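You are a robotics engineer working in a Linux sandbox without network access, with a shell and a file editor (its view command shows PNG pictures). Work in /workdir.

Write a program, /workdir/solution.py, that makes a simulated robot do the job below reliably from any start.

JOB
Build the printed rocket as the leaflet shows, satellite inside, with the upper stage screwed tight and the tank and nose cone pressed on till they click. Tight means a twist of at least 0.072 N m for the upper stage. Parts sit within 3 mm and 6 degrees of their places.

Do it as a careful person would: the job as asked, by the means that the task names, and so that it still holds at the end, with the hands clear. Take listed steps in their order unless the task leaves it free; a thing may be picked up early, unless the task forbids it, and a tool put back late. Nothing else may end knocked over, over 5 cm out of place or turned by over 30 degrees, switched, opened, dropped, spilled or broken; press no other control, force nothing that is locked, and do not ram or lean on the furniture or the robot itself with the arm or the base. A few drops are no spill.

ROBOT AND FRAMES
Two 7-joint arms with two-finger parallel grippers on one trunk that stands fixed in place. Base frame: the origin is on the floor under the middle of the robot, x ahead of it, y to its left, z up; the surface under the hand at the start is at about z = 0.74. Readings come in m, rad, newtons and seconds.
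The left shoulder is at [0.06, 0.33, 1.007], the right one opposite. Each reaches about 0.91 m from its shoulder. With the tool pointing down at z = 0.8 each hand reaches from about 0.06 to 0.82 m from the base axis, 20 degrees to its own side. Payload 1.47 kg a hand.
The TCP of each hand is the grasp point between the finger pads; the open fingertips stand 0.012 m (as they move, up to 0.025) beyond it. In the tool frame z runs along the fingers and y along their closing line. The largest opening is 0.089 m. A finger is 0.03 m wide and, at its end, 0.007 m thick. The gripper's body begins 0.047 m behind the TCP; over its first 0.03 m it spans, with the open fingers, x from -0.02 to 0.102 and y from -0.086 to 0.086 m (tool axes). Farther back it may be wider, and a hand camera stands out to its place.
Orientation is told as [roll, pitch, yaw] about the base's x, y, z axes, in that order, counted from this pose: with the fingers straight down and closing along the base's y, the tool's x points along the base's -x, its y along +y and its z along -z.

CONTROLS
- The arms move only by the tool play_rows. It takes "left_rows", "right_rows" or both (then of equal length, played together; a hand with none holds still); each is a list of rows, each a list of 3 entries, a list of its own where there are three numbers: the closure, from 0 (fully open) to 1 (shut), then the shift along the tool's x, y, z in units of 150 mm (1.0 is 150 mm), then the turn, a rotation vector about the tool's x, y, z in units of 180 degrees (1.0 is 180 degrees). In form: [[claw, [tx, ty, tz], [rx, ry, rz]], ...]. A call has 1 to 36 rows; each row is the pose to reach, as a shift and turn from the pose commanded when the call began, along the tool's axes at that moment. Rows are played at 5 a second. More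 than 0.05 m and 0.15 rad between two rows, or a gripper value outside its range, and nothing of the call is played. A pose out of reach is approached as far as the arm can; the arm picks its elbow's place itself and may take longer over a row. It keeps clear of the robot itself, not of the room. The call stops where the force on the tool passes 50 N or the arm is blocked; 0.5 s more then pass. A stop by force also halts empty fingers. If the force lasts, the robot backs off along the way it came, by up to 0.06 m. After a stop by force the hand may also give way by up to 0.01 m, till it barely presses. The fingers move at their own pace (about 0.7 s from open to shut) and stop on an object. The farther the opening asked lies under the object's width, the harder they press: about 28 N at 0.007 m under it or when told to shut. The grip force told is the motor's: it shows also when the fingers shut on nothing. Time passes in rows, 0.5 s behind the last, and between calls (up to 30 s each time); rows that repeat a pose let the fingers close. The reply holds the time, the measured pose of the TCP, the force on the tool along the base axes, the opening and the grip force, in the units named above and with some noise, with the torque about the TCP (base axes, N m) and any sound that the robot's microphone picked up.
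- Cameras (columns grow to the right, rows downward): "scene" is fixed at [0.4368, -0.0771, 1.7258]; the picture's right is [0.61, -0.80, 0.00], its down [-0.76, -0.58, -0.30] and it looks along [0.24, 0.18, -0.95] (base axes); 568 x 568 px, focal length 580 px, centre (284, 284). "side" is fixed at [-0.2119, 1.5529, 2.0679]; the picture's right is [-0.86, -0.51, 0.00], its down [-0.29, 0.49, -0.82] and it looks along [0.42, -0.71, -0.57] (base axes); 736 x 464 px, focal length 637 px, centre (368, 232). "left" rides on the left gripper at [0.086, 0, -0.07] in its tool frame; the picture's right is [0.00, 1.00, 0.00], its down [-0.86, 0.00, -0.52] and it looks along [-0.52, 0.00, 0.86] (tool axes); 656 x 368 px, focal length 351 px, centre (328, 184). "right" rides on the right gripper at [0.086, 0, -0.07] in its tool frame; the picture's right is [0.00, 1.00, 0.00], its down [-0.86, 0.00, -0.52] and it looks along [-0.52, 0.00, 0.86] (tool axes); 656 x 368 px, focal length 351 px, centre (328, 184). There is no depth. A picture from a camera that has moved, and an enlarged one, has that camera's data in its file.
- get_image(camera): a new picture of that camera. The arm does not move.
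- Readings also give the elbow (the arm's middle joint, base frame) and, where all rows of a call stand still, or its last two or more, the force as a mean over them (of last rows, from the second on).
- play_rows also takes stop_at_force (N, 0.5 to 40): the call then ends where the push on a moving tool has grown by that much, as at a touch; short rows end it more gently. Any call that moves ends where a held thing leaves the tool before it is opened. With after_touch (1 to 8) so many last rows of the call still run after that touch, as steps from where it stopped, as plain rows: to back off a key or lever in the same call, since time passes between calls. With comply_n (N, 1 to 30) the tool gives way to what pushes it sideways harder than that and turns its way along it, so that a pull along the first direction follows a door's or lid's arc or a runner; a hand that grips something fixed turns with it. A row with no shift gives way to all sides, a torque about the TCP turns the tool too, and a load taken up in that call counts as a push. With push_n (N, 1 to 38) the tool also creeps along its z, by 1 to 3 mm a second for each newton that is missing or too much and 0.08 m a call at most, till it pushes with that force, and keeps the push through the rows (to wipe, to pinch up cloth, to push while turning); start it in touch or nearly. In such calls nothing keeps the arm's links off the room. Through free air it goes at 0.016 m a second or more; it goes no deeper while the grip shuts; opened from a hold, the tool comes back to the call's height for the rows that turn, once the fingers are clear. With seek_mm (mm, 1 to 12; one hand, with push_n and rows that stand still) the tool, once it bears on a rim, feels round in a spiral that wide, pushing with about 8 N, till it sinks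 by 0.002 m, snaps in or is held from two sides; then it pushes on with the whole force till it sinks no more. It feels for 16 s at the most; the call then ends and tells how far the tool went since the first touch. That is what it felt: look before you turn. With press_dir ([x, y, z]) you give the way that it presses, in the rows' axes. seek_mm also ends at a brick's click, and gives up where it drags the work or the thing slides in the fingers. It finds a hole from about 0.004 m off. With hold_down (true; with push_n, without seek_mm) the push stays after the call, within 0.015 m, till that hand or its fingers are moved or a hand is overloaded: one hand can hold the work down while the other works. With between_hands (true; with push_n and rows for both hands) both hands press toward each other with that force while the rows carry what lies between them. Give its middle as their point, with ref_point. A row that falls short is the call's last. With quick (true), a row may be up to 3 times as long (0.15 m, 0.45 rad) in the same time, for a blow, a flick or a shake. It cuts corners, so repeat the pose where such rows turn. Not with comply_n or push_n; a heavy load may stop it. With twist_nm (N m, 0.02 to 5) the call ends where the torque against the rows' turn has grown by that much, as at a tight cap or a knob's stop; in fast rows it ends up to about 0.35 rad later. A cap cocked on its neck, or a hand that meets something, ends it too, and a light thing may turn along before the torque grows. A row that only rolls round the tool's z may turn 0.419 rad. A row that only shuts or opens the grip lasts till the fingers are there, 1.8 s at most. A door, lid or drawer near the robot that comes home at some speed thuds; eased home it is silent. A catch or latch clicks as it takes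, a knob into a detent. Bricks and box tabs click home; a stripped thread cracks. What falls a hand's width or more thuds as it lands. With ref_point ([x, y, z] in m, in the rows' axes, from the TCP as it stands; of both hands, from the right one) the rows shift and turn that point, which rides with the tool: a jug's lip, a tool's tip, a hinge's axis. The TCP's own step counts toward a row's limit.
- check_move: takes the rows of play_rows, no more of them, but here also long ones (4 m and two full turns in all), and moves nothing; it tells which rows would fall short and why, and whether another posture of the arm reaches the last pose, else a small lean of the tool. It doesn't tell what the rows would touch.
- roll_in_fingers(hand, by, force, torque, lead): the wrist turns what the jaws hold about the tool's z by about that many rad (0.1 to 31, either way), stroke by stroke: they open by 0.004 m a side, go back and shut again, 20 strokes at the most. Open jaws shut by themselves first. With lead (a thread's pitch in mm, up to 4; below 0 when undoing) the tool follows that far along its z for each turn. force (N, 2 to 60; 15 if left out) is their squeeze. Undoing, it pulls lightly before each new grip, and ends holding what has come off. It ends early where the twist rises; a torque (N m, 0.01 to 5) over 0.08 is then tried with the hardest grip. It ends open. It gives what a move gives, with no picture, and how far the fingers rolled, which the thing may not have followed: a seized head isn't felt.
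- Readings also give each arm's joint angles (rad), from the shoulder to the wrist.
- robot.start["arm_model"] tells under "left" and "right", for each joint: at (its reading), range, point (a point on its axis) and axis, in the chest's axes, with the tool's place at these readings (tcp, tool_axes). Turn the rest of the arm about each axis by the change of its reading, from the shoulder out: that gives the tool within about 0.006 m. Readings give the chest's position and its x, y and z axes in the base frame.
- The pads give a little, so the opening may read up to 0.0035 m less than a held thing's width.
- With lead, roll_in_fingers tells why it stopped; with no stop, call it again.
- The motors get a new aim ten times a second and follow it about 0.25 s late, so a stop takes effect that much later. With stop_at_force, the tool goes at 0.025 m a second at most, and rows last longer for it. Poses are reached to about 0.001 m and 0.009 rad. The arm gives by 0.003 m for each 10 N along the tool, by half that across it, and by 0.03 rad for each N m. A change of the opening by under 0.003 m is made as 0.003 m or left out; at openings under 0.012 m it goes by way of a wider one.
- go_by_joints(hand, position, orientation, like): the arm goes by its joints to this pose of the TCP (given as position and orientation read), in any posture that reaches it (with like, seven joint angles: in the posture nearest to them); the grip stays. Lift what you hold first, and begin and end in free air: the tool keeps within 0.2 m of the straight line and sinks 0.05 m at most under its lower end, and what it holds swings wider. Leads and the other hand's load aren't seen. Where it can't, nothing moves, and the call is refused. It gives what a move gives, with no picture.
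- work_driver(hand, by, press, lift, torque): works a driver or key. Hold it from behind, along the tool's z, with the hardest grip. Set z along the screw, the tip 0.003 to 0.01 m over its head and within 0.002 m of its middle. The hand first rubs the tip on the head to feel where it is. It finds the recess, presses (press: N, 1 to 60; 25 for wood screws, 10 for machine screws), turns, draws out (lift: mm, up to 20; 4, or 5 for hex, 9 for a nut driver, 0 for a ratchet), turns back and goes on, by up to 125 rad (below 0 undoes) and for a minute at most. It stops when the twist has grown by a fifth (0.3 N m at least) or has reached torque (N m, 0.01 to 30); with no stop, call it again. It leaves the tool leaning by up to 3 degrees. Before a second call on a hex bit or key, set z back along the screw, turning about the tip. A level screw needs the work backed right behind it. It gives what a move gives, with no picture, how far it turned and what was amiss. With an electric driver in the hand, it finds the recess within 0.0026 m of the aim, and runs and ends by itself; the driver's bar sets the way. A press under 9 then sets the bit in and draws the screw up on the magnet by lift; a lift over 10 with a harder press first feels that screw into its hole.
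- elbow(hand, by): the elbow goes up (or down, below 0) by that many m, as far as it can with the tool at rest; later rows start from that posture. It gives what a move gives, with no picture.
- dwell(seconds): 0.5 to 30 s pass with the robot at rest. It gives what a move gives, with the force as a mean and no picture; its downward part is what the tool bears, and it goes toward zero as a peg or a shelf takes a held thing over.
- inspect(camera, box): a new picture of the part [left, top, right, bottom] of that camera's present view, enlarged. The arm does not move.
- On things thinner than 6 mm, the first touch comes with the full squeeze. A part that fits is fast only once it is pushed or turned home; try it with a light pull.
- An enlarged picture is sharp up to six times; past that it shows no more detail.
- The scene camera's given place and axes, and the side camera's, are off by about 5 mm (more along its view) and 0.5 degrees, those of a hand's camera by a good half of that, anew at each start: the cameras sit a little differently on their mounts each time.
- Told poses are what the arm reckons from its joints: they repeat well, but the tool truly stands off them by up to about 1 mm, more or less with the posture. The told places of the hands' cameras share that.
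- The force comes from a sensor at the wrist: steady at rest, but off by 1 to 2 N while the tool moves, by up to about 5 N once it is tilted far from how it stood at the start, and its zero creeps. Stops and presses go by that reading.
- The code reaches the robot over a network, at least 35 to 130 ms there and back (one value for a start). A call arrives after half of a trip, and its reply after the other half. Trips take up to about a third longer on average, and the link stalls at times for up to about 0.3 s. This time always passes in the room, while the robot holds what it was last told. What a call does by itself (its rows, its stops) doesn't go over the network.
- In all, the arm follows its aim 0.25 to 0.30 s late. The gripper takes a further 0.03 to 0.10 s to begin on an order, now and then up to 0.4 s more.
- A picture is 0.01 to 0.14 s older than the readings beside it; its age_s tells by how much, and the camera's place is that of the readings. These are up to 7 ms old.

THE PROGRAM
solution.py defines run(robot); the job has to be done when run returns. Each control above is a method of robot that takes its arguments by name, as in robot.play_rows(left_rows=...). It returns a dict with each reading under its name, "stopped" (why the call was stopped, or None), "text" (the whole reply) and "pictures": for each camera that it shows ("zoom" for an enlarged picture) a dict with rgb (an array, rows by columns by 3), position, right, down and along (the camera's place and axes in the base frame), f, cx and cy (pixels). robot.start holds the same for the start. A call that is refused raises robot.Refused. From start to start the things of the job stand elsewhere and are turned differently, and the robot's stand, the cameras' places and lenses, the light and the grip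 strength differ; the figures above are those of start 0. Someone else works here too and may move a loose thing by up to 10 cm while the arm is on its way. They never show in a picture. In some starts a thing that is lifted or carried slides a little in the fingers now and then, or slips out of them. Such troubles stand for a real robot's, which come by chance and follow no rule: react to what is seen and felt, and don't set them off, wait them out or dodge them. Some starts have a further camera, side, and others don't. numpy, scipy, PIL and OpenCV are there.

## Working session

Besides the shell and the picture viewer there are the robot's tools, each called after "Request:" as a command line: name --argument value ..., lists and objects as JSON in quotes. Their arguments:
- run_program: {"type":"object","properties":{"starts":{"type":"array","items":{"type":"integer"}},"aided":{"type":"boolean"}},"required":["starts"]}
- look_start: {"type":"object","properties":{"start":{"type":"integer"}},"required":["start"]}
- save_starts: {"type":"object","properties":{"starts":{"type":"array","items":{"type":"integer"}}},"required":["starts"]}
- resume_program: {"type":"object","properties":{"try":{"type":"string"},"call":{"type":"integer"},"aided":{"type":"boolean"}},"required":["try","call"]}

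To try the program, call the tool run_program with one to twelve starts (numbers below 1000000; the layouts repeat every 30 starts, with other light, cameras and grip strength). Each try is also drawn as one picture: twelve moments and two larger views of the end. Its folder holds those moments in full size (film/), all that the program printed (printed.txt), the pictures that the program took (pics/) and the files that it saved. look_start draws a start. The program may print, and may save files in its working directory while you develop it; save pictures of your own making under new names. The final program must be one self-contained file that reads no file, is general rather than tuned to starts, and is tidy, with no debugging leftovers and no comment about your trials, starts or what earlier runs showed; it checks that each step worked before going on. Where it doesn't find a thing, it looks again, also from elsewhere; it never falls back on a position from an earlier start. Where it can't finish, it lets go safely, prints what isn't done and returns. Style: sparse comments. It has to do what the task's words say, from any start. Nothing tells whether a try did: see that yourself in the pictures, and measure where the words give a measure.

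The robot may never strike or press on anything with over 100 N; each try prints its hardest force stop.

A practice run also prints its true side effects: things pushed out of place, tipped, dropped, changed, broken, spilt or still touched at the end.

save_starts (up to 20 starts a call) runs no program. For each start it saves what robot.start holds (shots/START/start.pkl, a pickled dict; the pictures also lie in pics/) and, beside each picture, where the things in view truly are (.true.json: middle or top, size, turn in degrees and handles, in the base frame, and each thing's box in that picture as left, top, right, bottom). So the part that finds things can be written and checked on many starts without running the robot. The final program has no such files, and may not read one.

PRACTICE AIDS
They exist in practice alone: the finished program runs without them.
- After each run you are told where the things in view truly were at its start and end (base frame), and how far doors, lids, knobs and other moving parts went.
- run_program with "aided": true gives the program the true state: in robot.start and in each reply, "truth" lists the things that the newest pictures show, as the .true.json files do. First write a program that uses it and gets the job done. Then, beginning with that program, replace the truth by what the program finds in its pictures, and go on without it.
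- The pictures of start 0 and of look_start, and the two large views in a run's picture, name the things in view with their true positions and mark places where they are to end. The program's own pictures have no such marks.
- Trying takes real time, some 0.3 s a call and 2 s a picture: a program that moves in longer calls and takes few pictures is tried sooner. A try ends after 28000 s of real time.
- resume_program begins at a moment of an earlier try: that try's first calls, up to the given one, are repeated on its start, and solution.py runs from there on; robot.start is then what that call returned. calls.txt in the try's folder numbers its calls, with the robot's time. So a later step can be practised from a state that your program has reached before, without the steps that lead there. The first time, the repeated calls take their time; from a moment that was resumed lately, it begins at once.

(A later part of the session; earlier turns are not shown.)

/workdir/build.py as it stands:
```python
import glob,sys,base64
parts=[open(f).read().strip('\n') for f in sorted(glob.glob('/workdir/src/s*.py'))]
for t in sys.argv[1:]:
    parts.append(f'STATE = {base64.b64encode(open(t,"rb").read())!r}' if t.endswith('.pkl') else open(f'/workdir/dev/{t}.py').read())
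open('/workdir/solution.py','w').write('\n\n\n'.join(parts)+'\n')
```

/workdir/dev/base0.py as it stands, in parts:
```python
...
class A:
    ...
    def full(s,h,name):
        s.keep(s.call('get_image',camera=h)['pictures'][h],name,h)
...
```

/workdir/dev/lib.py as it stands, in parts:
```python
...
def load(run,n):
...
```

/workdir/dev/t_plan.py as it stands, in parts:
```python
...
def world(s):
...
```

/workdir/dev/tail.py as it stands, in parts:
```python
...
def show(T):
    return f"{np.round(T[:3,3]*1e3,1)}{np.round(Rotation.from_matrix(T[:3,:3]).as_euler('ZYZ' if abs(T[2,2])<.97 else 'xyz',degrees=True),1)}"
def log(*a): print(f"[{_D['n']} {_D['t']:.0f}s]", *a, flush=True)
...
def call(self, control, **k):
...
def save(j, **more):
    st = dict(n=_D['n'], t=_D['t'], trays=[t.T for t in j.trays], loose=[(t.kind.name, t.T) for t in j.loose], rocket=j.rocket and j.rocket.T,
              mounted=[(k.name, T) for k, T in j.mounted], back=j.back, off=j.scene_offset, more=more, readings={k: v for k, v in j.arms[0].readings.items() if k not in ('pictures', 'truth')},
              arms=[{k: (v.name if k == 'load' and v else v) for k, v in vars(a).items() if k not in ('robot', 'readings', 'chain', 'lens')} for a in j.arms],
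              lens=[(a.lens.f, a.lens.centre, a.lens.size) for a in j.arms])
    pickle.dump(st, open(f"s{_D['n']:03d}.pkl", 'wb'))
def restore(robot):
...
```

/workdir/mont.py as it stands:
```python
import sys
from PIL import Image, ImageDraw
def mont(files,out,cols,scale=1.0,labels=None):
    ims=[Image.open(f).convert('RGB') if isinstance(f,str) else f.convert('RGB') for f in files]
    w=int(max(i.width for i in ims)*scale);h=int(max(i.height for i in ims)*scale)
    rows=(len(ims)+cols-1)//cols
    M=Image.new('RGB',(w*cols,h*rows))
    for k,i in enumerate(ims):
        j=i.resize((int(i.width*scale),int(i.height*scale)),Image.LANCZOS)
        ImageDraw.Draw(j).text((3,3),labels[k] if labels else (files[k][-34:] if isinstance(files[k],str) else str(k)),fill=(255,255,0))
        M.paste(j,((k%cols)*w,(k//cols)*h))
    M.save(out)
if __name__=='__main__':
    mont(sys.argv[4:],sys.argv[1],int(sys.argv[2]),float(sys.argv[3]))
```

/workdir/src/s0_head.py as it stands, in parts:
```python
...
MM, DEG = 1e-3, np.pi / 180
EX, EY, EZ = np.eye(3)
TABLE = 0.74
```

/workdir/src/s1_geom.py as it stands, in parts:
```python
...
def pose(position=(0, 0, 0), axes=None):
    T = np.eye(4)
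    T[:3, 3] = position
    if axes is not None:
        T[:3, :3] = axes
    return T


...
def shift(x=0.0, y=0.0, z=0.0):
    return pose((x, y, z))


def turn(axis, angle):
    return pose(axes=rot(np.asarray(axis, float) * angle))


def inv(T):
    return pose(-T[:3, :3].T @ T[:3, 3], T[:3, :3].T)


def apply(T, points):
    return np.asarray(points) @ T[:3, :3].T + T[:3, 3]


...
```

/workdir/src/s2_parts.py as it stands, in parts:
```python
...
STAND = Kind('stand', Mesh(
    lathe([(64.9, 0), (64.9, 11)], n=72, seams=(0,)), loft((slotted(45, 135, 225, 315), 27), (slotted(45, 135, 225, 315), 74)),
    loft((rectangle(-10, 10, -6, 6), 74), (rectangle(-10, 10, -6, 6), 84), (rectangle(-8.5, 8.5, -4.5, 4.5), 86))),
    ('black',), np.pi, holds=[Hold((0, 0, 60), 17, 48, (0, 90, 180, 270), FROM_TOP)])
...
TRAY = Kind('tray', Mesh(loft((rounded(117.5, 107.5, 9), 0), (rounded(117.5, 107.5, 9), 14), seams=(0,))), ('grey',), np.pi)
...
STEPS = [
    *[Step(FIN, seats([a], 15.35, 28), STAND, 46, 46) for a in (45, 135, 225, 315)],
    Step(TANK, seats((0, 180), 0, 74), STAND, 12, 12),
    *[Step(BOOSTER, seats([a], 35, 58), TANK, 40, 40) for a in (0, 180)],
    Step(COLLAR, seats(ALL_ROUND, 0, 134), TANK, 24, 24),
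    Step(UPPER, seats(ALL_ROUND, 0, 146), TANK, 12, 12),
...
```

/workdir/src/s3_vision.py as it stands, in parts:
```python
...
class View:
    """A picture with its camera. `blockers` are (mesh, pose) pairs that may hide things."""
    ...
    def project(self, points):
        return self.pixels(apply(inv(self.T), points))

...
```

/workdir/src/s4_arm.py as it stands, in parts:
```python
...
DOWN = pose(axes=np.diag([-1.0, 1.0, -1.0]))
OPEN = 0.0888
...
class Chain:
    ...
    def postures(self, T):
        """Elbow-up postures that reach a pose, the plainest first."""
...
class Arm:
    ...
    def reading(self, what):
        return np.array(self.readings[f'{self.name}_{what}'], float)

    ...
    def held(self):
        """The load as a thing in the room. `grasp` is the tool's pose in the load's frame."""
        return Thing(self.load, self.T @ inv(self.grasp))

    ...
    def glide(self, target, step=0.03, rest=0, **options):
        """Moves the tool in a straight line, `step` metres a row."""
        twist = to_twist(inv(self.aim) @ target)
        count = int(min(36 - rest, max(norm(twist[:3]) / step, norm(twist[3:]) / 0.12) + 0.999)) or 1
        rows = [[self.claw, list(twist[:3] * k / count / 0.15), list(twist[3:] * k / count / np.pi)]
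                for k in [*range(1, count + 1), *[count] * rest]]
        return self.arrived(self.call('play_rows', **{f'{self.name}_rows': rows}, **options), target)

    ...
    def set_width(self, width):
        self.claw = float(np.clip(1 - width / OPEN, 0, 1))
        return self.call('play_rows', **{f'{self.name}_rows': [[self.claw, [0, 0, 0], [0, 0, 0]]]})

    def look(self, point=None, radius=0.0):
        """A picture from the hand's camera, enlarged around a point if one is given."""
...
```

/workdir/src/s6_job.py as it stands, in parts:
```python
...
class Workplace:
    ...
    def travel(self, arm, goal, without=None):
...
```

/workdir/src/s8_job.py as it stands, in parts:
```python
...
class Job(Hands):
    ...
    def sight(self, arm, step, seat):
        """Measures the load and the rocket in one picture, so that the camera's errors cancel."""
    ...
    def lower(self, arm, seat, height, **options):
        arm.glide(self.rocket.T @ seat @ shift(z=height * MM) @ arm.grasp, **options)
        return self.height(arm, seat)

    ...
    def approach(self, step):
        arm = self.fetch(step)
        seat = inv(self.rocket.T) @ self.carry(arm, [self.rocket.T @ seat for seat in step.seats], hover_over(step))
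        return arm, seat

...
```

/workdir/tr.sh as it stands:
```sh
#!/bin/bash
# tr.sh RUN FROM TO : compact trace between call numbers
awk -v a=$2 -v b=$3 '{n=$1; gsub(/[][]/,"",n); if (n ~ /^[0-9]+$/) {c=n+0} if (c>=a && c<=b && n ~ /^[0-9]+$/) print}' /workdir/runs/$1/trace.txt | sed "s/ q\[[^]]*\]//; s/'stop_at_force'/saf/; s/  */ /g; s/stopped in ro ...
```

```bash
cd /workdir; ./tr.sh 018_start3 187 240 200; ls runs/018_start3;  python3 mont.py v/a.png 2 1 runs/018_start3/o*.png
```

```text
 188 400.0 r play [388.7 -0.6 963.4][ -0.2 -0.4 -79.9] w0.0 F[0.2 0.2 0.3] 
 189 402.1 r play [388.7 -0.6 963.3][ -0.2 -0.4 -79.9] w30.0 F[0.1 0.2 0.3] 
 190 402.9 r play [387.8 0.1 977.9][ -0.2 -0.4 -79.9] w30.0 F[-0.2 0.1 0.3] 
 191 405.3 r go_b [ 586.6 -167.6 977.5][ 0.5 0. -179.9] w30.0 F[-0.1 0. 0.5] 
 192 406.5 r go_b [ 586.4 -167.3 817.9][ 0.5 0. -179.8] w30.0 F[ 0.1 -0.1 -0.1] 
[193] refind satellite 0.76 moved [1.19 3.77 1.93] 0.8 [ 587.5 -164.4 741.9][-0.6 -0.1 -0.7]
 194 408.6 r play [ 587.6 -163.7 818. ][ 0.5 0. 179.2] w30.0 F[-0.2 0. 0.4] 
 195 410.8 r play {saf: 5} [ 587.7 -163.9 779.8][ 0.5 0. 179.3] w30.0 F[-0.1 0. 0.5] 
 196 411.7 r play [ 587.7 -163.9 779.9][ 0.5 0. 179.3] w16.0 F[0.1 0. 0.6] 
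 197 412.7 r play [ 587.4 -163.8 799.8][ 0.5 0. 179.3] w16.0 F[ 0. -0.1 0.3] 
 198 414.5 r go_b [ 587.4 -164.5 961.2][ 0.4 0.1 179.2] w16.0 F[ 0.1 -0.2 0.2] 
 199 416.6 r go_b [390.4 -2.1 973.7][ 0.3 -0.5 -164.9] w16.0 F[-0.3 0. 0.1] 
[200] load satellite 0.77 slid [ 0.44 1.27 -0.82] [ 0.91 0.62 -0. ]
[200] sight [0.77 0.73] rocket moved [ 0.3 0.5 -0. ][ 0.1 -0.3 -0.3] load at [ 1.4 -1.1 22.7][ 0.6 -0.2 0.1]
 201 420.9 r play {saf: 3} [388.8 -0.5 967. ][ 1. -0.6 -164.9] w16.0 F[0.1 0.1 0.2] 
[201] lower 16 [ 0.2 0.4 16. ][-0.1 -0. 0.1] F [0.1 0.1 0.2]
 202 423.5 r play {saf: 3} [388.6 -0.7 960.4][ 1. -0.6 -164.9] w16.0 F[-0.2 -0.4 0.6] STOP 10 the force on the tool change 
[202] lower 7 [-0. 0.3 9.4][-0.1 -0. 0.1] F [-0.2 -0.4 0.6]
 203 424.7 r play {saf: 8} [388.6 -0.6 960.4][ 1. -0.6 -164.9] w16.0 F[-0.8 -0.7 0.8] STOP 2 
[203] lower 3 [-0. 0.4 9.4][-0.1 -0. 0.1] F [-0.8 -0.7 0.8]
 204 426.1 r play {saf: 4} [388.6 -0.7 960.4][ 1. -0.6 -164.9] w16.0 F[-0.3 -0.4 0.8] STOP 4 
[204] lower -2 [-0. 0.3 9.4][-0.1 -0. 0.1] F [-0.3 -0.4 0.8]
 205 427.0 r play [388.6 -0.7 960.3][ 1. -0.6 -164.9] w27.7 F[0. 0. 0.3] 
 206 428.0 r play [ 388.5 -1. 1010. ][ 0.5 -0.6 -165.3] w27.7 F[-0.1 0.1 0. ] 
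 207 430.2 r play [ 388.4 -0.8 1010. ][ 0.5 -0.7 -165.3] w51.5 F[ 0. -0.2 0.3] 
 208 432.9 r go_b [ 651.4 -220.4 834.4][ 1. -0.1 -113.7] w51.5 F[ 0.1 -0.1 0.2] 
[209] refind nose cone 0.85 moved [0.22 2.97 1.62] 5.1 [ 653.3 -218.2 741. ][-0.6 -0.7 11.4]
 210 435.3 r play [ 652.5 -217.2 835. ][ 1.1 -0.1 -108.7] w51.5 F[0. 0.2 0. ] 
 211 438.2 r play {saf: 5} [ 652.5 -218.1 775.8][ 1. -0.1 -108.8] w51.5 F[ 0. -0.1 0.2] 
 212 439.2 r play [ 652.4 -218.1 775.6][ 1. -0.2 -108.8] w37.8 F[-0.1 0. 0.2] 
 213 440.2 r play [ 652.4 -218.1 795.9][ 1. -0.2 -108.8] w37.8 F[-0.1 -0.1 0. ] 
 214 442.3 r go_b [ 652.6 -218.5 996.4][ 1.1 -0.1 -108.8] w37.8 F[ 0.2 0. -0.2] 
 215 444.5 r go_b [389.9 -3. 996.3][ 0.2 -0.3 -65. ] w37.8 F[ 0. -0.1 0.2] 
 216 445.6 r play [390.6 -3.3 982.3][ 0. 0.1 -65.5] w37.8 F[ 0.4 -0.4 0.3] 
[217] load nose cone 0.89 slid [ 0.08 0.22 -1.84] [ 0.71 0.33 -0. ]
[217] sight [0.89 0.74] rocket moved [-0.2 -0.3 0.6][-0.1 0. 0.2] load at [ 0.5 -1. 31.1][ 0.9 0.4 -0.5]
 218 449.9 r play {saf: 3} [388.2 -2.6 975.4][ 0.8 -0.5 -64.8] w37.8 F[0.1 0. 0.2] 
[218] lower 24 [-0.1 0.9 24.2][-0. -0. 0.2] F [0.1 0. 0.2]
 219 451.5 r play {saf: 3} [388.5 -2.7 962.8][ 0.8 -0.5 -64.8] w37.8 F[ 0.1 -0.1 0.3] 
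[219] lower 11 [ 0. 0.6 11.6][-0. -0. 0.2] F [ 0.1 -0.1 0.3]
 220 453.8 r play {saf: 3} [388.6 -2.9 957.4][ 0.8 -0.5 -65.3] w37.8 F[ 0. -0.3 0.2] STOP 9 
[220] lower 3 [-0. 0.4 6.2][ 0. -0. -0.3] F [ 0. -0.3 0.2]
 221 455.4 r play [388.5 -2.9 981. ][ 0.9 -0.5 -64.8] w37.8 F[-0.1 0. 0.1] 
[221] lower 30 [-0.1 0.4 29.8][-0.1 -0.1 0.2] F [-0.1 0. 0.1]
[222] load nose cone 0.93 slid [-0.08 0.59 -0.06] [ 0.1 -0.51 -0.01]
[222] sight [0.93 0.74] rocket moved [ 0.4 -0. -0.3][ 0.1 0. -0. ] load at [-0.1 0.1 30.2][-0.5 0.2 0.2]
 223 459.0 r play {saf: 3} [389.1 -3.7 974.4][ 0.5 -0.1 -64.8] w37.8 F[0.1 0.1 0.1] 
[223] lower 24 [-0.5 -0.5 23.6][0.1 0.4 0.2] F [0.1 0.1 0.1]
 224 460.6 r play {saf: 3} [388.7 -2.8 962.2][ 0.9 0.1 -64.8] w37.8 F[-0.1 0.1 0. ] 
[224] lower 11 [ 0.3 0.3 11.4][ 0. -0.1 0.2] F [-0.1 0.1 0. ]
 225 463.0 r play {saf: 3} [388.8 -3.4 953.9][ 1. 0.1 -65.3] w37.8 F[ 0.3 -0.2 0.1] 
[225] lower 3 [-0.2 -0.1 3.1][ 0. -0.1 -0.3] F [ 0.3 -0.2 0.1]
 226 464.7 r play {saf: 4} [389. -3.6 951.3][ 0.9 0.1 -65.3] w37.8 F[-0.2 -0.2 0.8] STOP 6 
[226] lower -8 [-0.3 -0.4 0.5][ 0.1 -0. -0.3] F [-0.2 -0.2 0.8]
 227 466.7 r play {saf: 8} [389.1 -3.6 951.3][ 0.9 0.1 -64.8] w37.8 F[-0.2 -0.2 0.9] STOP 7 
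[227] lower -8 [-0.2 -0.4 0.5][ 0. -0.1 0.2] F [-0.2 -0.2 0.9]
 228 468.6 r play {saf: 8} [389.2 -3.6 951.3][ 0.9 0.1 -64.8] w37.8 F[-0.1 -0.2 1. ] STOP 7 
[228] lower -8 [-0.1 -0.5 0.5][ 0. -0.1 0.2] F [-0.1 -0.2 1. ]
 229 470.5 r play {saf: 8} [389.3 -3.7 951.2][ 0.9 0. -65.3] w37.8 F[-0.1 -0.1 0.8] STOP 7 
[229] lower -8 [-0.2 -0.7 0.4][-0.1 -0. -0.3] F [-0.1 -0.1 0.8]
 230 472.4 r play {saf: 8} [388.9 -3.5 951.2][ 0.9 0. -65.3] w37.8 F[-0.1 -0.2 1. ] STOP 7 
[230] lower -8 [-0.2 -0.3 0.4][-0.1 -0. -0.3] F [-0.1 -0.2 1. ]
 231 473.4 r play [389. -3.6 951.1][ 0.8 0. -64.8] w49.5 F[0.2 0. 0.4] 
 232 474.4 r play [ 388.6 -3.8 1000.8][ 0.8 0. -64.8] w49.5 F[ 0.1 -0.1 0.2] 
calls.txt
film
film.png
o193.png
o200.png
o209.png
o217.png
o222.png
pics
printed.txt
s188.pkl
s206.pkl
s216.pkl
s225.pkl
s232.pkl
solution.py
trace.txt
v193.pkl
v200.pkl
v209.pkl
v217.pkl
v222.pkl
```

View /workdir/v/a.png

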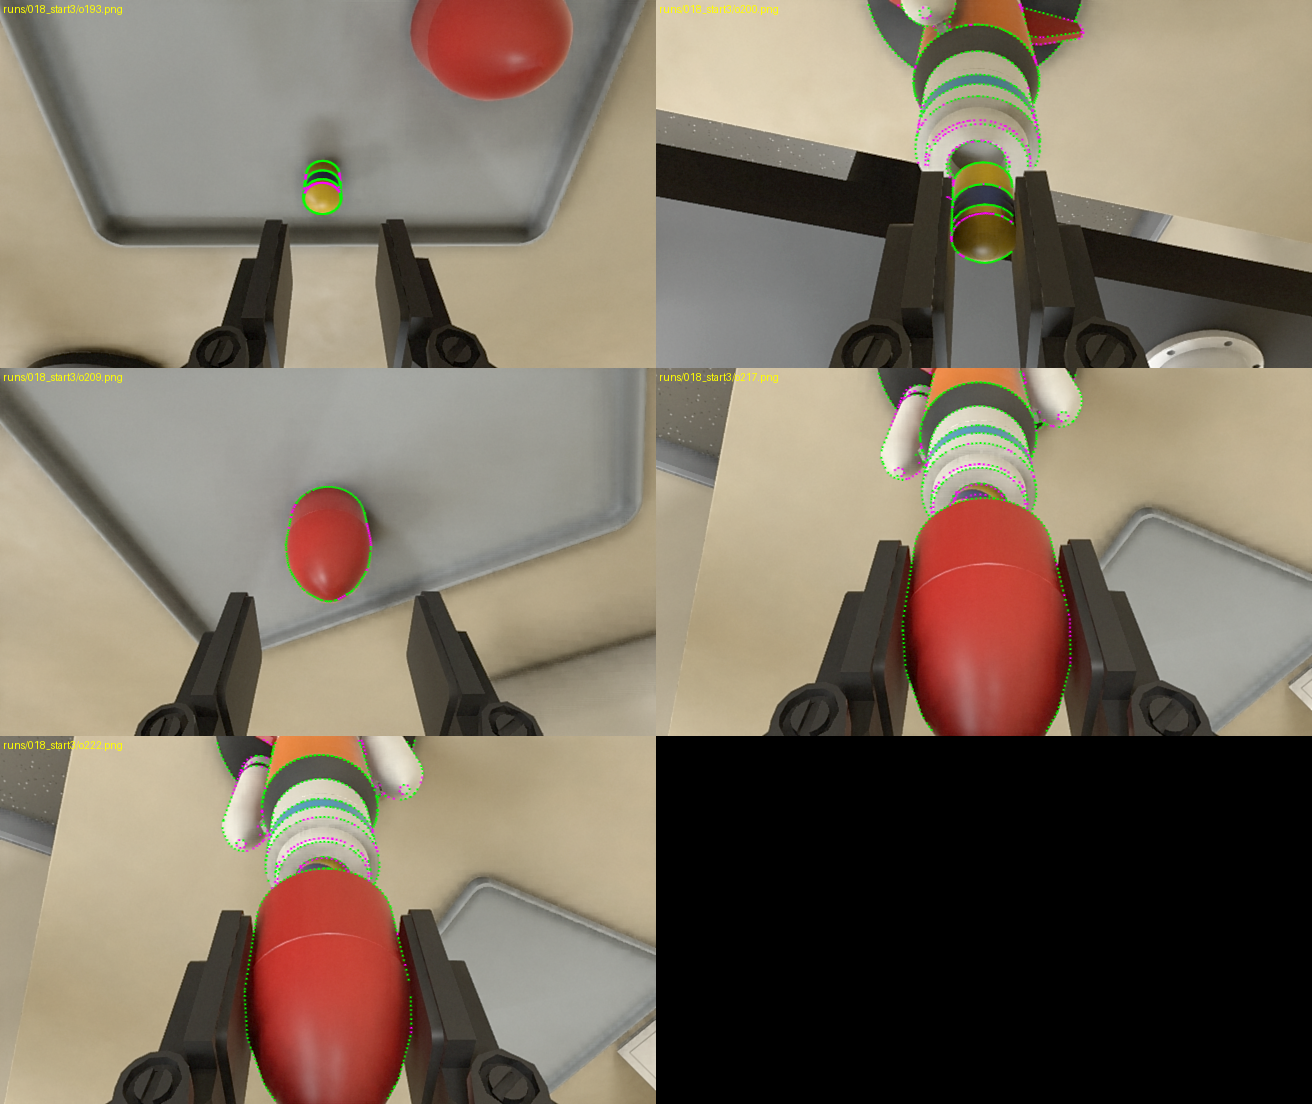

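```bash
cd /workdir; cat > dev/x3.py <<'EOF'
def run(robot):
    j, m = restore(robot)
    arm = j.arms[1]
    top = apply(j.rocket.T, (0, 0, 0.18))
    r = arm.call('inspect', camera='right', box=[228, 80, 428, 192])
    for t in r['truth']: print(t)
    arm.set_width(OPEN)
    T = pose(top + (0.03, 0, 0.06)) @ turn(EZ, np.pi) @ DOWN @ turn(EY, -40 * DEG)
    for T in [pose(top + EZ * 0.05) @ turn(EZ, a * DEG) @ DOWN @ turn(EY, -25 * DEG) for a in (-165, -90)]:
        q = next(arm.chain.postures(T), None)
        if q is not None:
            j.travel(arm, q); arm.look(top, 0.03)
EOF
python3 build.py runs/018_start3/s206.pkl tail x3
```

```text
(no output)
```

Request:
resume_program --try "018_start3" --call 206 --aided true

```text
start 3: the program ran to its end; ended at 433 s after 6 calls; force stops 0; side effects: none; picture: runs/019_start3/film.png
truly, at the start (base frame, m): rocket stand middle [0.714, 0.037, 0.783], turned 179.0 degrees; rocket fin middle [0.613, 0.317, 0.766], turned -90.0 degrees; rocket fin middle [0.697, 0.317, 0.766], turned -90.0 degrees; rocket fin middle [0.613, 0.227, 0.766], turned -90.0 degrees; rocket fin middle [0.697, 0.227, 0.766], turned -90.0 degrees; rocket booster middle [0.75, 0.32, 0.785], turned 0.0 degrees; rocket booster middle [0.75, 0.23, 0.785], turned 0.0 degrees; rocket collar middle [0.739, -0.212, 0.75], turned -90.0 degrees; model satellite middle [0.589, -0.163, 0.756], turned -90.0 degrees; fuel tank middle [0.735, -0.116, 0.786], turned -85.0 degrees; upper stage middle [0.641, -0.131, 0.764], turned 6.0 degrees; nose cone middle [0.653, -0.216, 0.773], turned -90.0 degrees; rocket section tray middle [0.673, -0.164, 0.747], turned -90.0 degrees
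truly, at the end (base frame, m): rocket stand middle [0.388, -0.002, 0.783], turned -135.0 degrees; rocket fin middle [0.35, -0.002, 0.79], turned 180.0 degrees; rocket fin middle [0.388, 0.037, 0.79], turned 90.0 degrees; rocket fin middle [0.427, -0.002, 0.79], turned 0.0 degrees; rocket booster middle [0.367, -0.023, 0.839], turned -135.0 degrees; rocket booster middle [0.41, 0.019, 0.839], turned 45.0 degrees; rocket collar middle [0.388, -0.001, 0.88], turned 3.0 degrees; model satellite middle [0.386, -0.002, 0.932], turned -71.0 degrees; fuel tank middle [0.388, -0.002, 0.856], turned 45.0 degrees; upper stage middle [0.388, -0.002, 0.906], turned 57.0 degrees; nose cone middle [0.653, -0.216, 0.773], turned -90.0 degrees; rocket section tray middle [0.673, -0.164, 0.747], turned -90.0 degrees
{'name': 'rocket stand', 'centre': [0.388, -0.002, 0.783], 'size': [0.13, 0.13, 0.086], 'yaw': -135.0, 'tilt': 0, 'foot_top_z': [0.74, 0.826]}
{'name': 'rocket fin', 'centre': [0.35, -0.002, 0.79], 'size': [0.047, 0.008, 0.045], 'yaw': 180.0, 'tilt': 1, 'foot_top_z': [0.767, 0.813]}
{'name': 'rocket fin', 'centre': [0.388, -0.04, 0.79], 'size': [0.047, 0.008, 0.045], 'yaw': -90.0, 'tilt': 1, 'foot_top_z': [0.767, 0.813]}
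{'name': 'rocket fin', 'centre': [0.388, 0.037, 0.79], 'size': [0.047, 0.008, 0.045], 'yaw': 90.0, 'tilt': 1, 'foot_top_z': [0.767, 0.813]}
{'name': 'rocket fin', 'centre': [0.427, -0.002, 0.79], 'size': [0.047, 0.008, 0.045], 'yaw': 0.0, 'tilt': 1, 'foot_top_z': [0.767, 0.813]}
{'name': 'rocket booster', 'centre': [0.367, -0.023, 0.839], 'size': [0.03, 0.02, 0.082], 'yaw': -135.0, 'tilt': 1, 'foot_top_z': [0.798, 0.88]}
{'name': 'rocket booster', 'centre': [0.41, 0.019, 0.839], 'size': [0.03, 0.02, 0.082], 'yaw': 45.0, 'tilt': 1, 'foot_top_z': [0.798, 0.88]}
{'name': 'rocket collar', 'centre': [0.388, -0.001, 0.88], 'size': [0.048, 0.048, 0.012], 'yaw': 3.0, 'tilt': 0, 'foot_top_z': [0.874, 0.886]}
{'name': 'model satellite', 'centre': [0.386, -0.002, 0.932], 'size': [0.016, 0.016, 0.024], 'yaw': -71.0, 'tilt': 16, 'foot_top_z': [0.917, 0.946]}
{'name': 'fuel tank', 'centre': [0.388, -0.002, 0.856], 'size': [0.048, 0.048, 0.084], 'yaw': 45.0, 'tilt': 0, 'foot_top_z': [0.814, 0.898]}
{'name': 'upper stage', 'centre': [0.388, -0.002, 0.906], 'size': [0.038, 0.038, 0.04], 'yaw': 57.0, 'tilt': 0, 'foot_top_z': [0.886, 0.926]}
{'name': 'nose cone', 'centre': [0.653, -0.216, 0.773], 'size': [0.038, 0.038, 0.059], 'yaw': -90.0, 'tilt': 0, 'foot_top_z': [0.744, 0.803]}
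{'name': 'rocket section tray', 'centre': [0.673, -0.164, 0.747], 'size': [0.22, 0.24, 0.014], 'yaw': -90.0, 'tilt': 0, 'foot_top_z': [0.74, 0.754]}
```

```bash
cd /workdir; ls runs/019_start3/pics; rm v/a.png; python3 mont.py v/a.png 2 1 runs/019_start3/pics/*zoom*.png
```

```text
255_zoom.json
255_zoom.png
258_zoom.json
258_zoom.png
260_zoom.json
260_zoom.png
```

View /workdir/v/a.png

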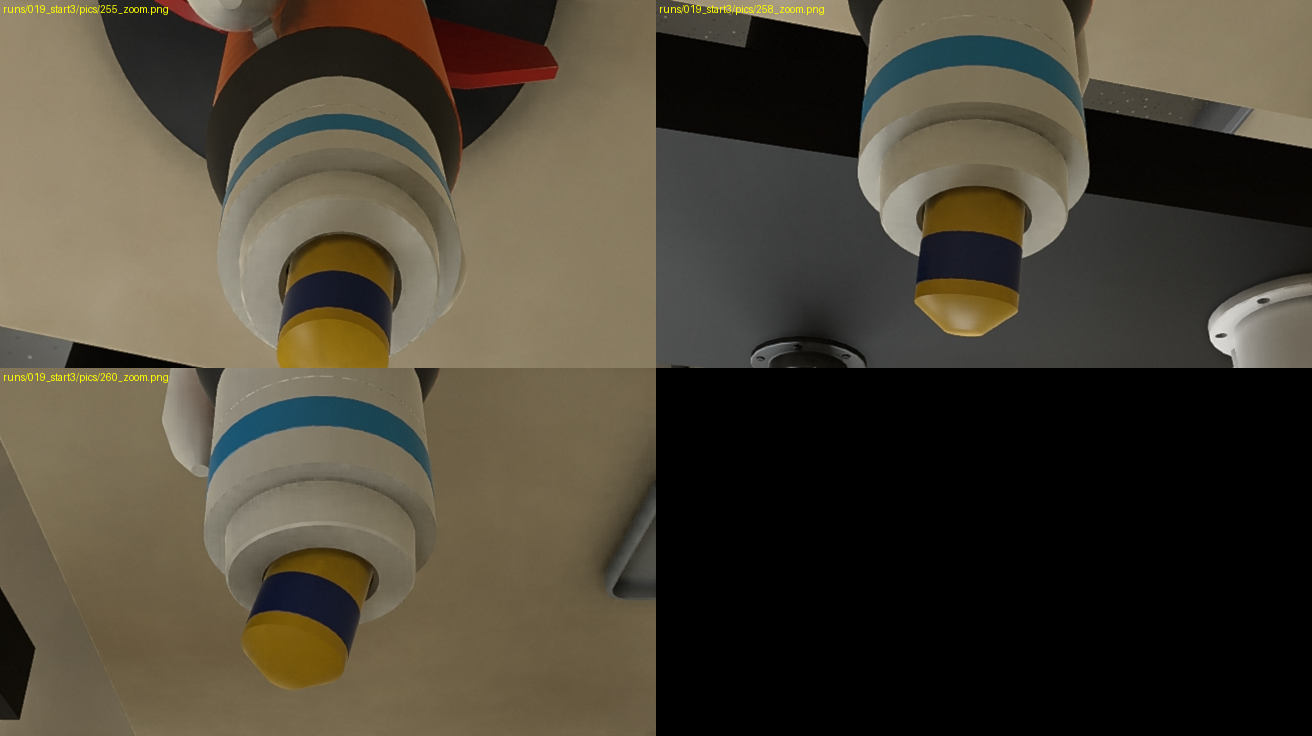

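```bash
cd /workdir; cat > dev/x3.py <<'EOF'
def run(robot):
    j, m = restore(robot)
    step = STEPS[9]
    j.arms[1].load = None
    arm, seat = j.approach(step); save(j, seat=seat)
    j.sight(arm, step, seat)
    for method in ('comply', 'seek'):
        for off in [(0, 0), (0.9, 0), (0, 0.9), (-0.9, -0.5)]:
            s = seat @ shift(off[0] * MM, off[1] * MM)
            j.lower(arm, s, 16, step=3 * MM)
            h = j.lower(arm, s, 5, step=MM, stop_at_force=2); F = arm.reading('ft_force') @ (j.rocket.T @ seat)[:3, :3]
            p = (inv(j.rocket.T @ seat) @ arm.held.T)[:3, 3] / MM
            if method == 'comply': r = arm.glide(arm.aim, rest=10, push_n=4, comply_n=1)
            else: r = arm.glide(arm.aim, rest=2, push_n=4, seek_mm=2)
            log(method, off, 'touch', p, F, 'then', show(inv(j.rocket.T @ seat) @ arm.held.T), arm.reading('ft_force'), arm.width)
            arm.glide(arm.aim @ shift(z=-0.02), step=4 * MM)
            G = arm.grasp
            j.sight(arm, step, seat); log('slid', show(inv(G) @ arm.grasp))
EOF
python3 build.py runs/018_start3/s188.pkl tail x3
```

```text
(no output)
```

Request:
resume_program --try "018_start3" --call 188

```text
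start 3: the program ran to its end; ended at 515 s after 52 calls; force stops 0; side effects: rk satellite is still touched; picture: runs/020_start3/film.png
truly, at the start (base frame, m): rocket stand middle [0.714, 0.037, 0.783], turned 179.0 degrees; rocket fin middle [0.613, 0.317, 0.766], turned -90.0 degrees; rocket fin middle [0.697, 0.317, 0.766], turned -90.0 degrees; rocket fin middle [0.613, 0.227, 0.766], turned -90.0 degrees; rocket fin middle [0.697, 0.227, 0.766], turned -90.0 degrees; rocket booster middle [0.75, 0.32, 0.785], turned 0.0 degrees; rocket booster middle [0.75, 0.23, 0.785], turned 0.0 degrees; rocket collar middle [0.739, -0.212, 0.75], turned -90.0 degrees; model satellite middle [0.589, -0.163, 0.756], turned -90.0 degrees; fuel tank middle [0.735, -0.116, 0.786], turned -85.0 degrees; upper stage middle [0.641, -0.131, 0.764], turned 6.0 degrees; nose cone middle [0.653, -0.216, 0.773], turned -90.0 degrees; rocket section tray middle [0.673, -0.164, 0.747], turned -90.0 degrees
truly, at the end (base frame, m): rocket stand middle [0.388, -0.002, 0.783], turned -135.0 degrees; rocket fin middle [0.35, -0.002, 0.79], turned 180.0 degrees; rocket fin middle [0.388, -0.04, 0.79], turned -90.0 degrees; rocket fin middle [0.389, 0.037, 0.79], turned 90.0 degrees; rocket fin middle [0.427, -0.002, 0.79], turned 0.0 degrees; rocket booster middle [0.367, -0.023, 0.839], turned -135.0 degrees; rocket booster middle [0.41, 0.019, 0.839], turned 44.0 degrees; rocket collar middle [0.388, -0.001, 0.88], turned 3.0 degrees; model satellite middle [0.39, -0.002, 0.949], turned -51.0 degrees; fuel tank middle [0.388, -0.002, 0.856], turned 45.0 degrees; upper stage middle [0.388, -0.002, 0.906], turned 57.0 degrees; nose cone middle [0.653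, -0.216, 0.773], turned -90.0 degrees; rocket section tray middle [0.673, -0.164, 0.747], turned -90.0 degrees
[203 425s] comply (0, 0) touch [ 0.43 -0.29 10.4 ] [-0.5  -0.02  0.1 ] then [ 0.3 -0.2  4.3][-0.1 -0.2  0.1] [-0.1 -0.1  3.5] 0.016
[205 426s] slid [ 1.8 -1.2 -1.6][-1.2 -0.7 -0. ]
[208 434s] comply (0.9, 0) touch [ 0.74 -0.15 10.59] [ 0.16 -0.11  0.3 ] then [-0.9 -0.3  9.1][ 0.3  0.2 -0.3] [-0.4 -0.4  2.9] 0.016
[210 436s] slid [-0.2 -0.2  0. ][-0.2 -0.1 -0. ]
[213 445s] comply (0, 0.9) touch [-0.26  1.3  10.64] [ 0.02 -0.14  0.6 ] then [-2.1 -0.   6.8][-0.1  0.3  0.1] [ 0.2 -0.1  0.3] 0.016
[215 446s] slid [0.5 0.  0.3][-0.1  0.   0. ]
[218 455s] comply (-0.9, -0.5) touch [-0.64 -0.37  9.92] [-0.34 -0.13  0.4 ] then [-1.  -0.5  3.4][ 0.2 -0.3  0.2] [-0.4 -0.6  4. ] 0.016
[220 457s] slid [-0.5 -0.1 -0. ][-0.1 -0.2 -0. ]
[223 466s]     play_rows stopped in row 3 (right hand): it sank and bears again, or is held from two sides; the commanded pose is now the measured one ['the right tool went since the first touch: [-0.0003, -0.0006, -0.0066]']
[223 466s] seek (0, 0) touch [-0.2   0.14  9.92] [-0.06 -0.08  0.2 ] then [-0.5 -0.1  3. ][ 0.1  0.2 -0. ] [-0.1 -0.3  1. ] 0.016
[225 467s] slid [ 0.1 -0.   0.2][0.1 0.1 0. ]
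[228 477s]     play_rows stopped in row 3 (right hand): it sank and bears again, or is held from two sides; the commanded pose is now the measured one ['the right tool went since the first touch: [-0.0011, -0.0014, -0.0076]']
[228 477s] seek (0.9, 0) touch [ 0.75  0.3  10.7 ] [-0.14 -0.02  0.5 ] then [-1.  -0.1  3.2][0.1 0.  0.1] [ 0.  -0.1  0.7] 0.016
[230 478s] slid [ 0.1  0.1 -0.1][-0.   0.1  0. ]
[233 488s]     play_rows stopped in row 3 (right hand): it sank and bears again, or is held from two sides; the commanded pose is now the measured one ['the right tool went since the first touch: [-0.0004, -0.0009, -0.0068]']
[233 488s] seek (0, 0.9) touch [-0.39  0.44  9.9 ] [-0.15 -0.38  0.4 ] then [-0.9  0.   3.2][ 0.1 -0.1  0.1] [ 0.1 -0.2  1.1] 0.016
[235 490s] slid [-0.1  0.1  0.1][-0.1  0.1  0. ]
[238 514s]     play_rows  ['the right tool went since the first touch: [0.0003, -0.0008, 0.0]']
[238 514s] seek (-0.9, -0.5) touch [-1.01 -0.24  9.09] [0.14 0.03 0.5 ] then [-0.9 -0.6  3.2][ 0.4 -0.2  0.1] [-2.5  1.6  2.8] 0.016
[240 515s] slid [ 0.1  0.2 -0.1][-0.  -0.3 -0. ]
```

```bash
cd /workdir
cat ls_true.py; cd dev; cat > t2.py <<'EOF'
from t_plan import *
for s in range(30):
    W=world(s)
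    st=[t for t in W if t.kind is STAND]
    tr=[t for t in W if t.kind is TRAY]
    print(s,'stand',[np.round(t.T[:3,3]*1e3).astype(int).tolist() for t in st],'trays',[(int(apply(t.T,t.mesh.vertices)[:,0].min()*1e3),int(apply(t.T,t.mesh.vertices)[:,1].min()*1e3),int(apply(t.T,t.mesh.vertices)[:,1].max()*1e3)) for t in tr],[(t.kind.name,round(t.tilt/DEG)) for t in W if t.tilt>.2])
EOF
python3 t2.py; cd ..; rm v/a.png; python3 - <<'EOF'
import sys; sys.path.insert(0,'dev')
from lib import *
ims=[]
for s in (0,3,5,12,17,23,26,29):
    d=pickle.load(open(f'shots/{s}/start.pkl','rb')); v=View(d['pictures']['scene'])
    X,Y=np.meshgrid(np.arange(.95,.1,-.003),np.arange(.7,-.7,-.003),indexing='ij')
    im=cv2.remap(v.rgb,v.project(np.dstack([X,Y,np.full(X.shape,TABLE)])).astype(np.float32),None,cv2.INTER_LINEAR); im=np.ascontiguousarray(np.clip(im*1.3,0,255).astype('uint8'))
    for x in (.2,.3,.4,.5): cv2.line(im,(0,int((.95-x)/.003)),(500,int((.95-x)/.003)),(0,255,255),1)
    ims.append(im)
Image.fromarray(np.vstack([np.hstack(ims[i:i+3]) for i in (0,3)])).save('v/a.png')
EOF
```

```text
import json,glob,sys,pickle
import numpy as np
def things(s):
    out=[]
    for cam in ['scene','side','right','left']:
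        try: d=json.load(open(f'shots/{s}/pics/000_{cam}.true.json'))
        except: continue
        for t in d['things']:
            if 'centre' not in t: 
                print('   ??',cam,t); continue
            if not any(o['name']==t['name'] and np.allclose(o['centre'],t['centre'],atol=.002) for o in out): out.append(t)
    return out
if __name__=='__main__':
  for s in range(30):
    T=things(s)
    d=pickle.load(open(f'shots/{s}/start.pkl','rb'))
    print('start',s,list(d['pictures']),d['left_position'],d['right_position'],d['chest position'])
    def f(n): return [ (t['centre'][:2],t.get('yaw'),t.get('tilt')) for t in T if t['name']==n]
    for n in ['rocket stand','fin tray','rocket section tray','fuel tank','nose cone','upper stage','rocket collar','model satellite']:
        print('    ',n,*f(n),end=';')
    print()
    print('     others',[(t['name'],t['centre']) for t in T if t['name'] not in ['rocket stand','fin tray','rocket section tray','fuel tank','nose cone','upper stage','rocket collar','model satellite','rocket fin','rocket booster']], len(f('rocket fin')),len(f('rocket booster')), set((a[1],a[2]) for a in f('rocket fin')),set((a[1],a[2]) for a in f('rocket booster')))
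0 stand [[598, 63, 740]] trays [(554, -280, -51), (557, 167, 382)] [('nose cone', 90)]
1 stand [[655, -97, 740]] trays [(507, 17, 232), (507, -422, -207)] [('tank', 90), ('nose cone', 111)]
2 stand [[675, 47, 740]] trays [(508, 158, 373), (490, -279, -56)] [('nose cone', 112)]
3 stand [[714, 37, 740]] trays [(555, -271, -56)] []
4 stand [[631, -54, 740]] trays [(507, -372, -157), (507, 67, 282)] [('tank', 90)]
5 stand [[630, -3, 740]] trays [(557, 117, 332)] [('nose cone', 112)]
6 stand [[600, 53, 740]] trays [] [('nose cone', 112)]
7 stand [[710, 67, 740]] trays [] [('nose cone', 111)]
8 stand [[568, -51, 740]] trays [(507, -372, -157)] [('nose cone', 112)]
9 stand [[670, 8, 740]] trays [(556, -332, -105)] [('nose cone', 112)]
10 stand [[593, 50, 740]] trays [(484, -272, -53), (522, 162, 377)] [('nose cone', 112)]
11 stand [[573, 5, 740]] trays [(507, 117, 332), (507, -322, -107)] [('tank', 90), ('nose cone', 111)]
12 stand [[554, -44, 740]] trays [(507, -372, -157), (508, 70, 289)] [('tank', 90), ('nose cone', 111)]
13 stand [[552, -56, 740]] trays [(507, 67, 282), (507, -372, -157)] [('tank', 90), ('nose cone', 100)]
14 stand [[651, 62, 740]] trays [(507, 167, 382), (508, -277, -50)] [('nose cone', 100)]
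15 stand [[560, -41, 740]] trays [(507, -372, -157), (507, 67, 282)] [('tank', 90)]
16 stand [[688, 32, 740]] trays [(557, 167, 382)] [('nose cone', 111)]
17 stand [[575, -3, 740]] trays [(507, -322, -107), (507, 117, 332)] [('tank', 90)]
18 stand [[676, 76, 740]] trays [(502, -272, -53), (507, 167, 382)] [('tank', 90), ('nose cone', 103)]
19 stand [[602, 103, 740]] trays [(507, -222, -7), (507, 217, 432)] [('nose cone', 112)]
20 stand [[667, 45, 740]] trays [(507, 167, 382)] [('tank', 90), ('nose cone', 112)]
21 stand [[640, -42, 740]] trays [(560, 71, 286)] [('tank', 90), ('nose cone', 112)]
22 stand [[631, -49, 740]] trays [(507, -372, -157), (507, 67, 282)] [('nose cone', 112)]
23 stand [[638, 55, 740]] trays [] [('tank', 90), ('nose cone', 111)]
24 stand [[573, -3, 740]] trays [(507, 117, 332)] [('nose cone', 112)]
25 stand [[578, -101, 740]] trays [(507, -422, -207), (501, 10, 243)] []
26 stand [[535, 82, 740]] trays [(507, 169, 388), (507, -272, -57)] [('tank', 90), ('nose cone', 112)]
27 stand [[643, 72, 740]] trays [(557, -272, -57), (557, 167, 382)] [('nose cone', 112)]
28 stand [[689, 6, 740]] trays [] [('nose cone', 112)]
29 stand [[622, 60, 740]] trays [(493, -277, -50), (507, 167, 382)] [('nose cone', 111)]
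```

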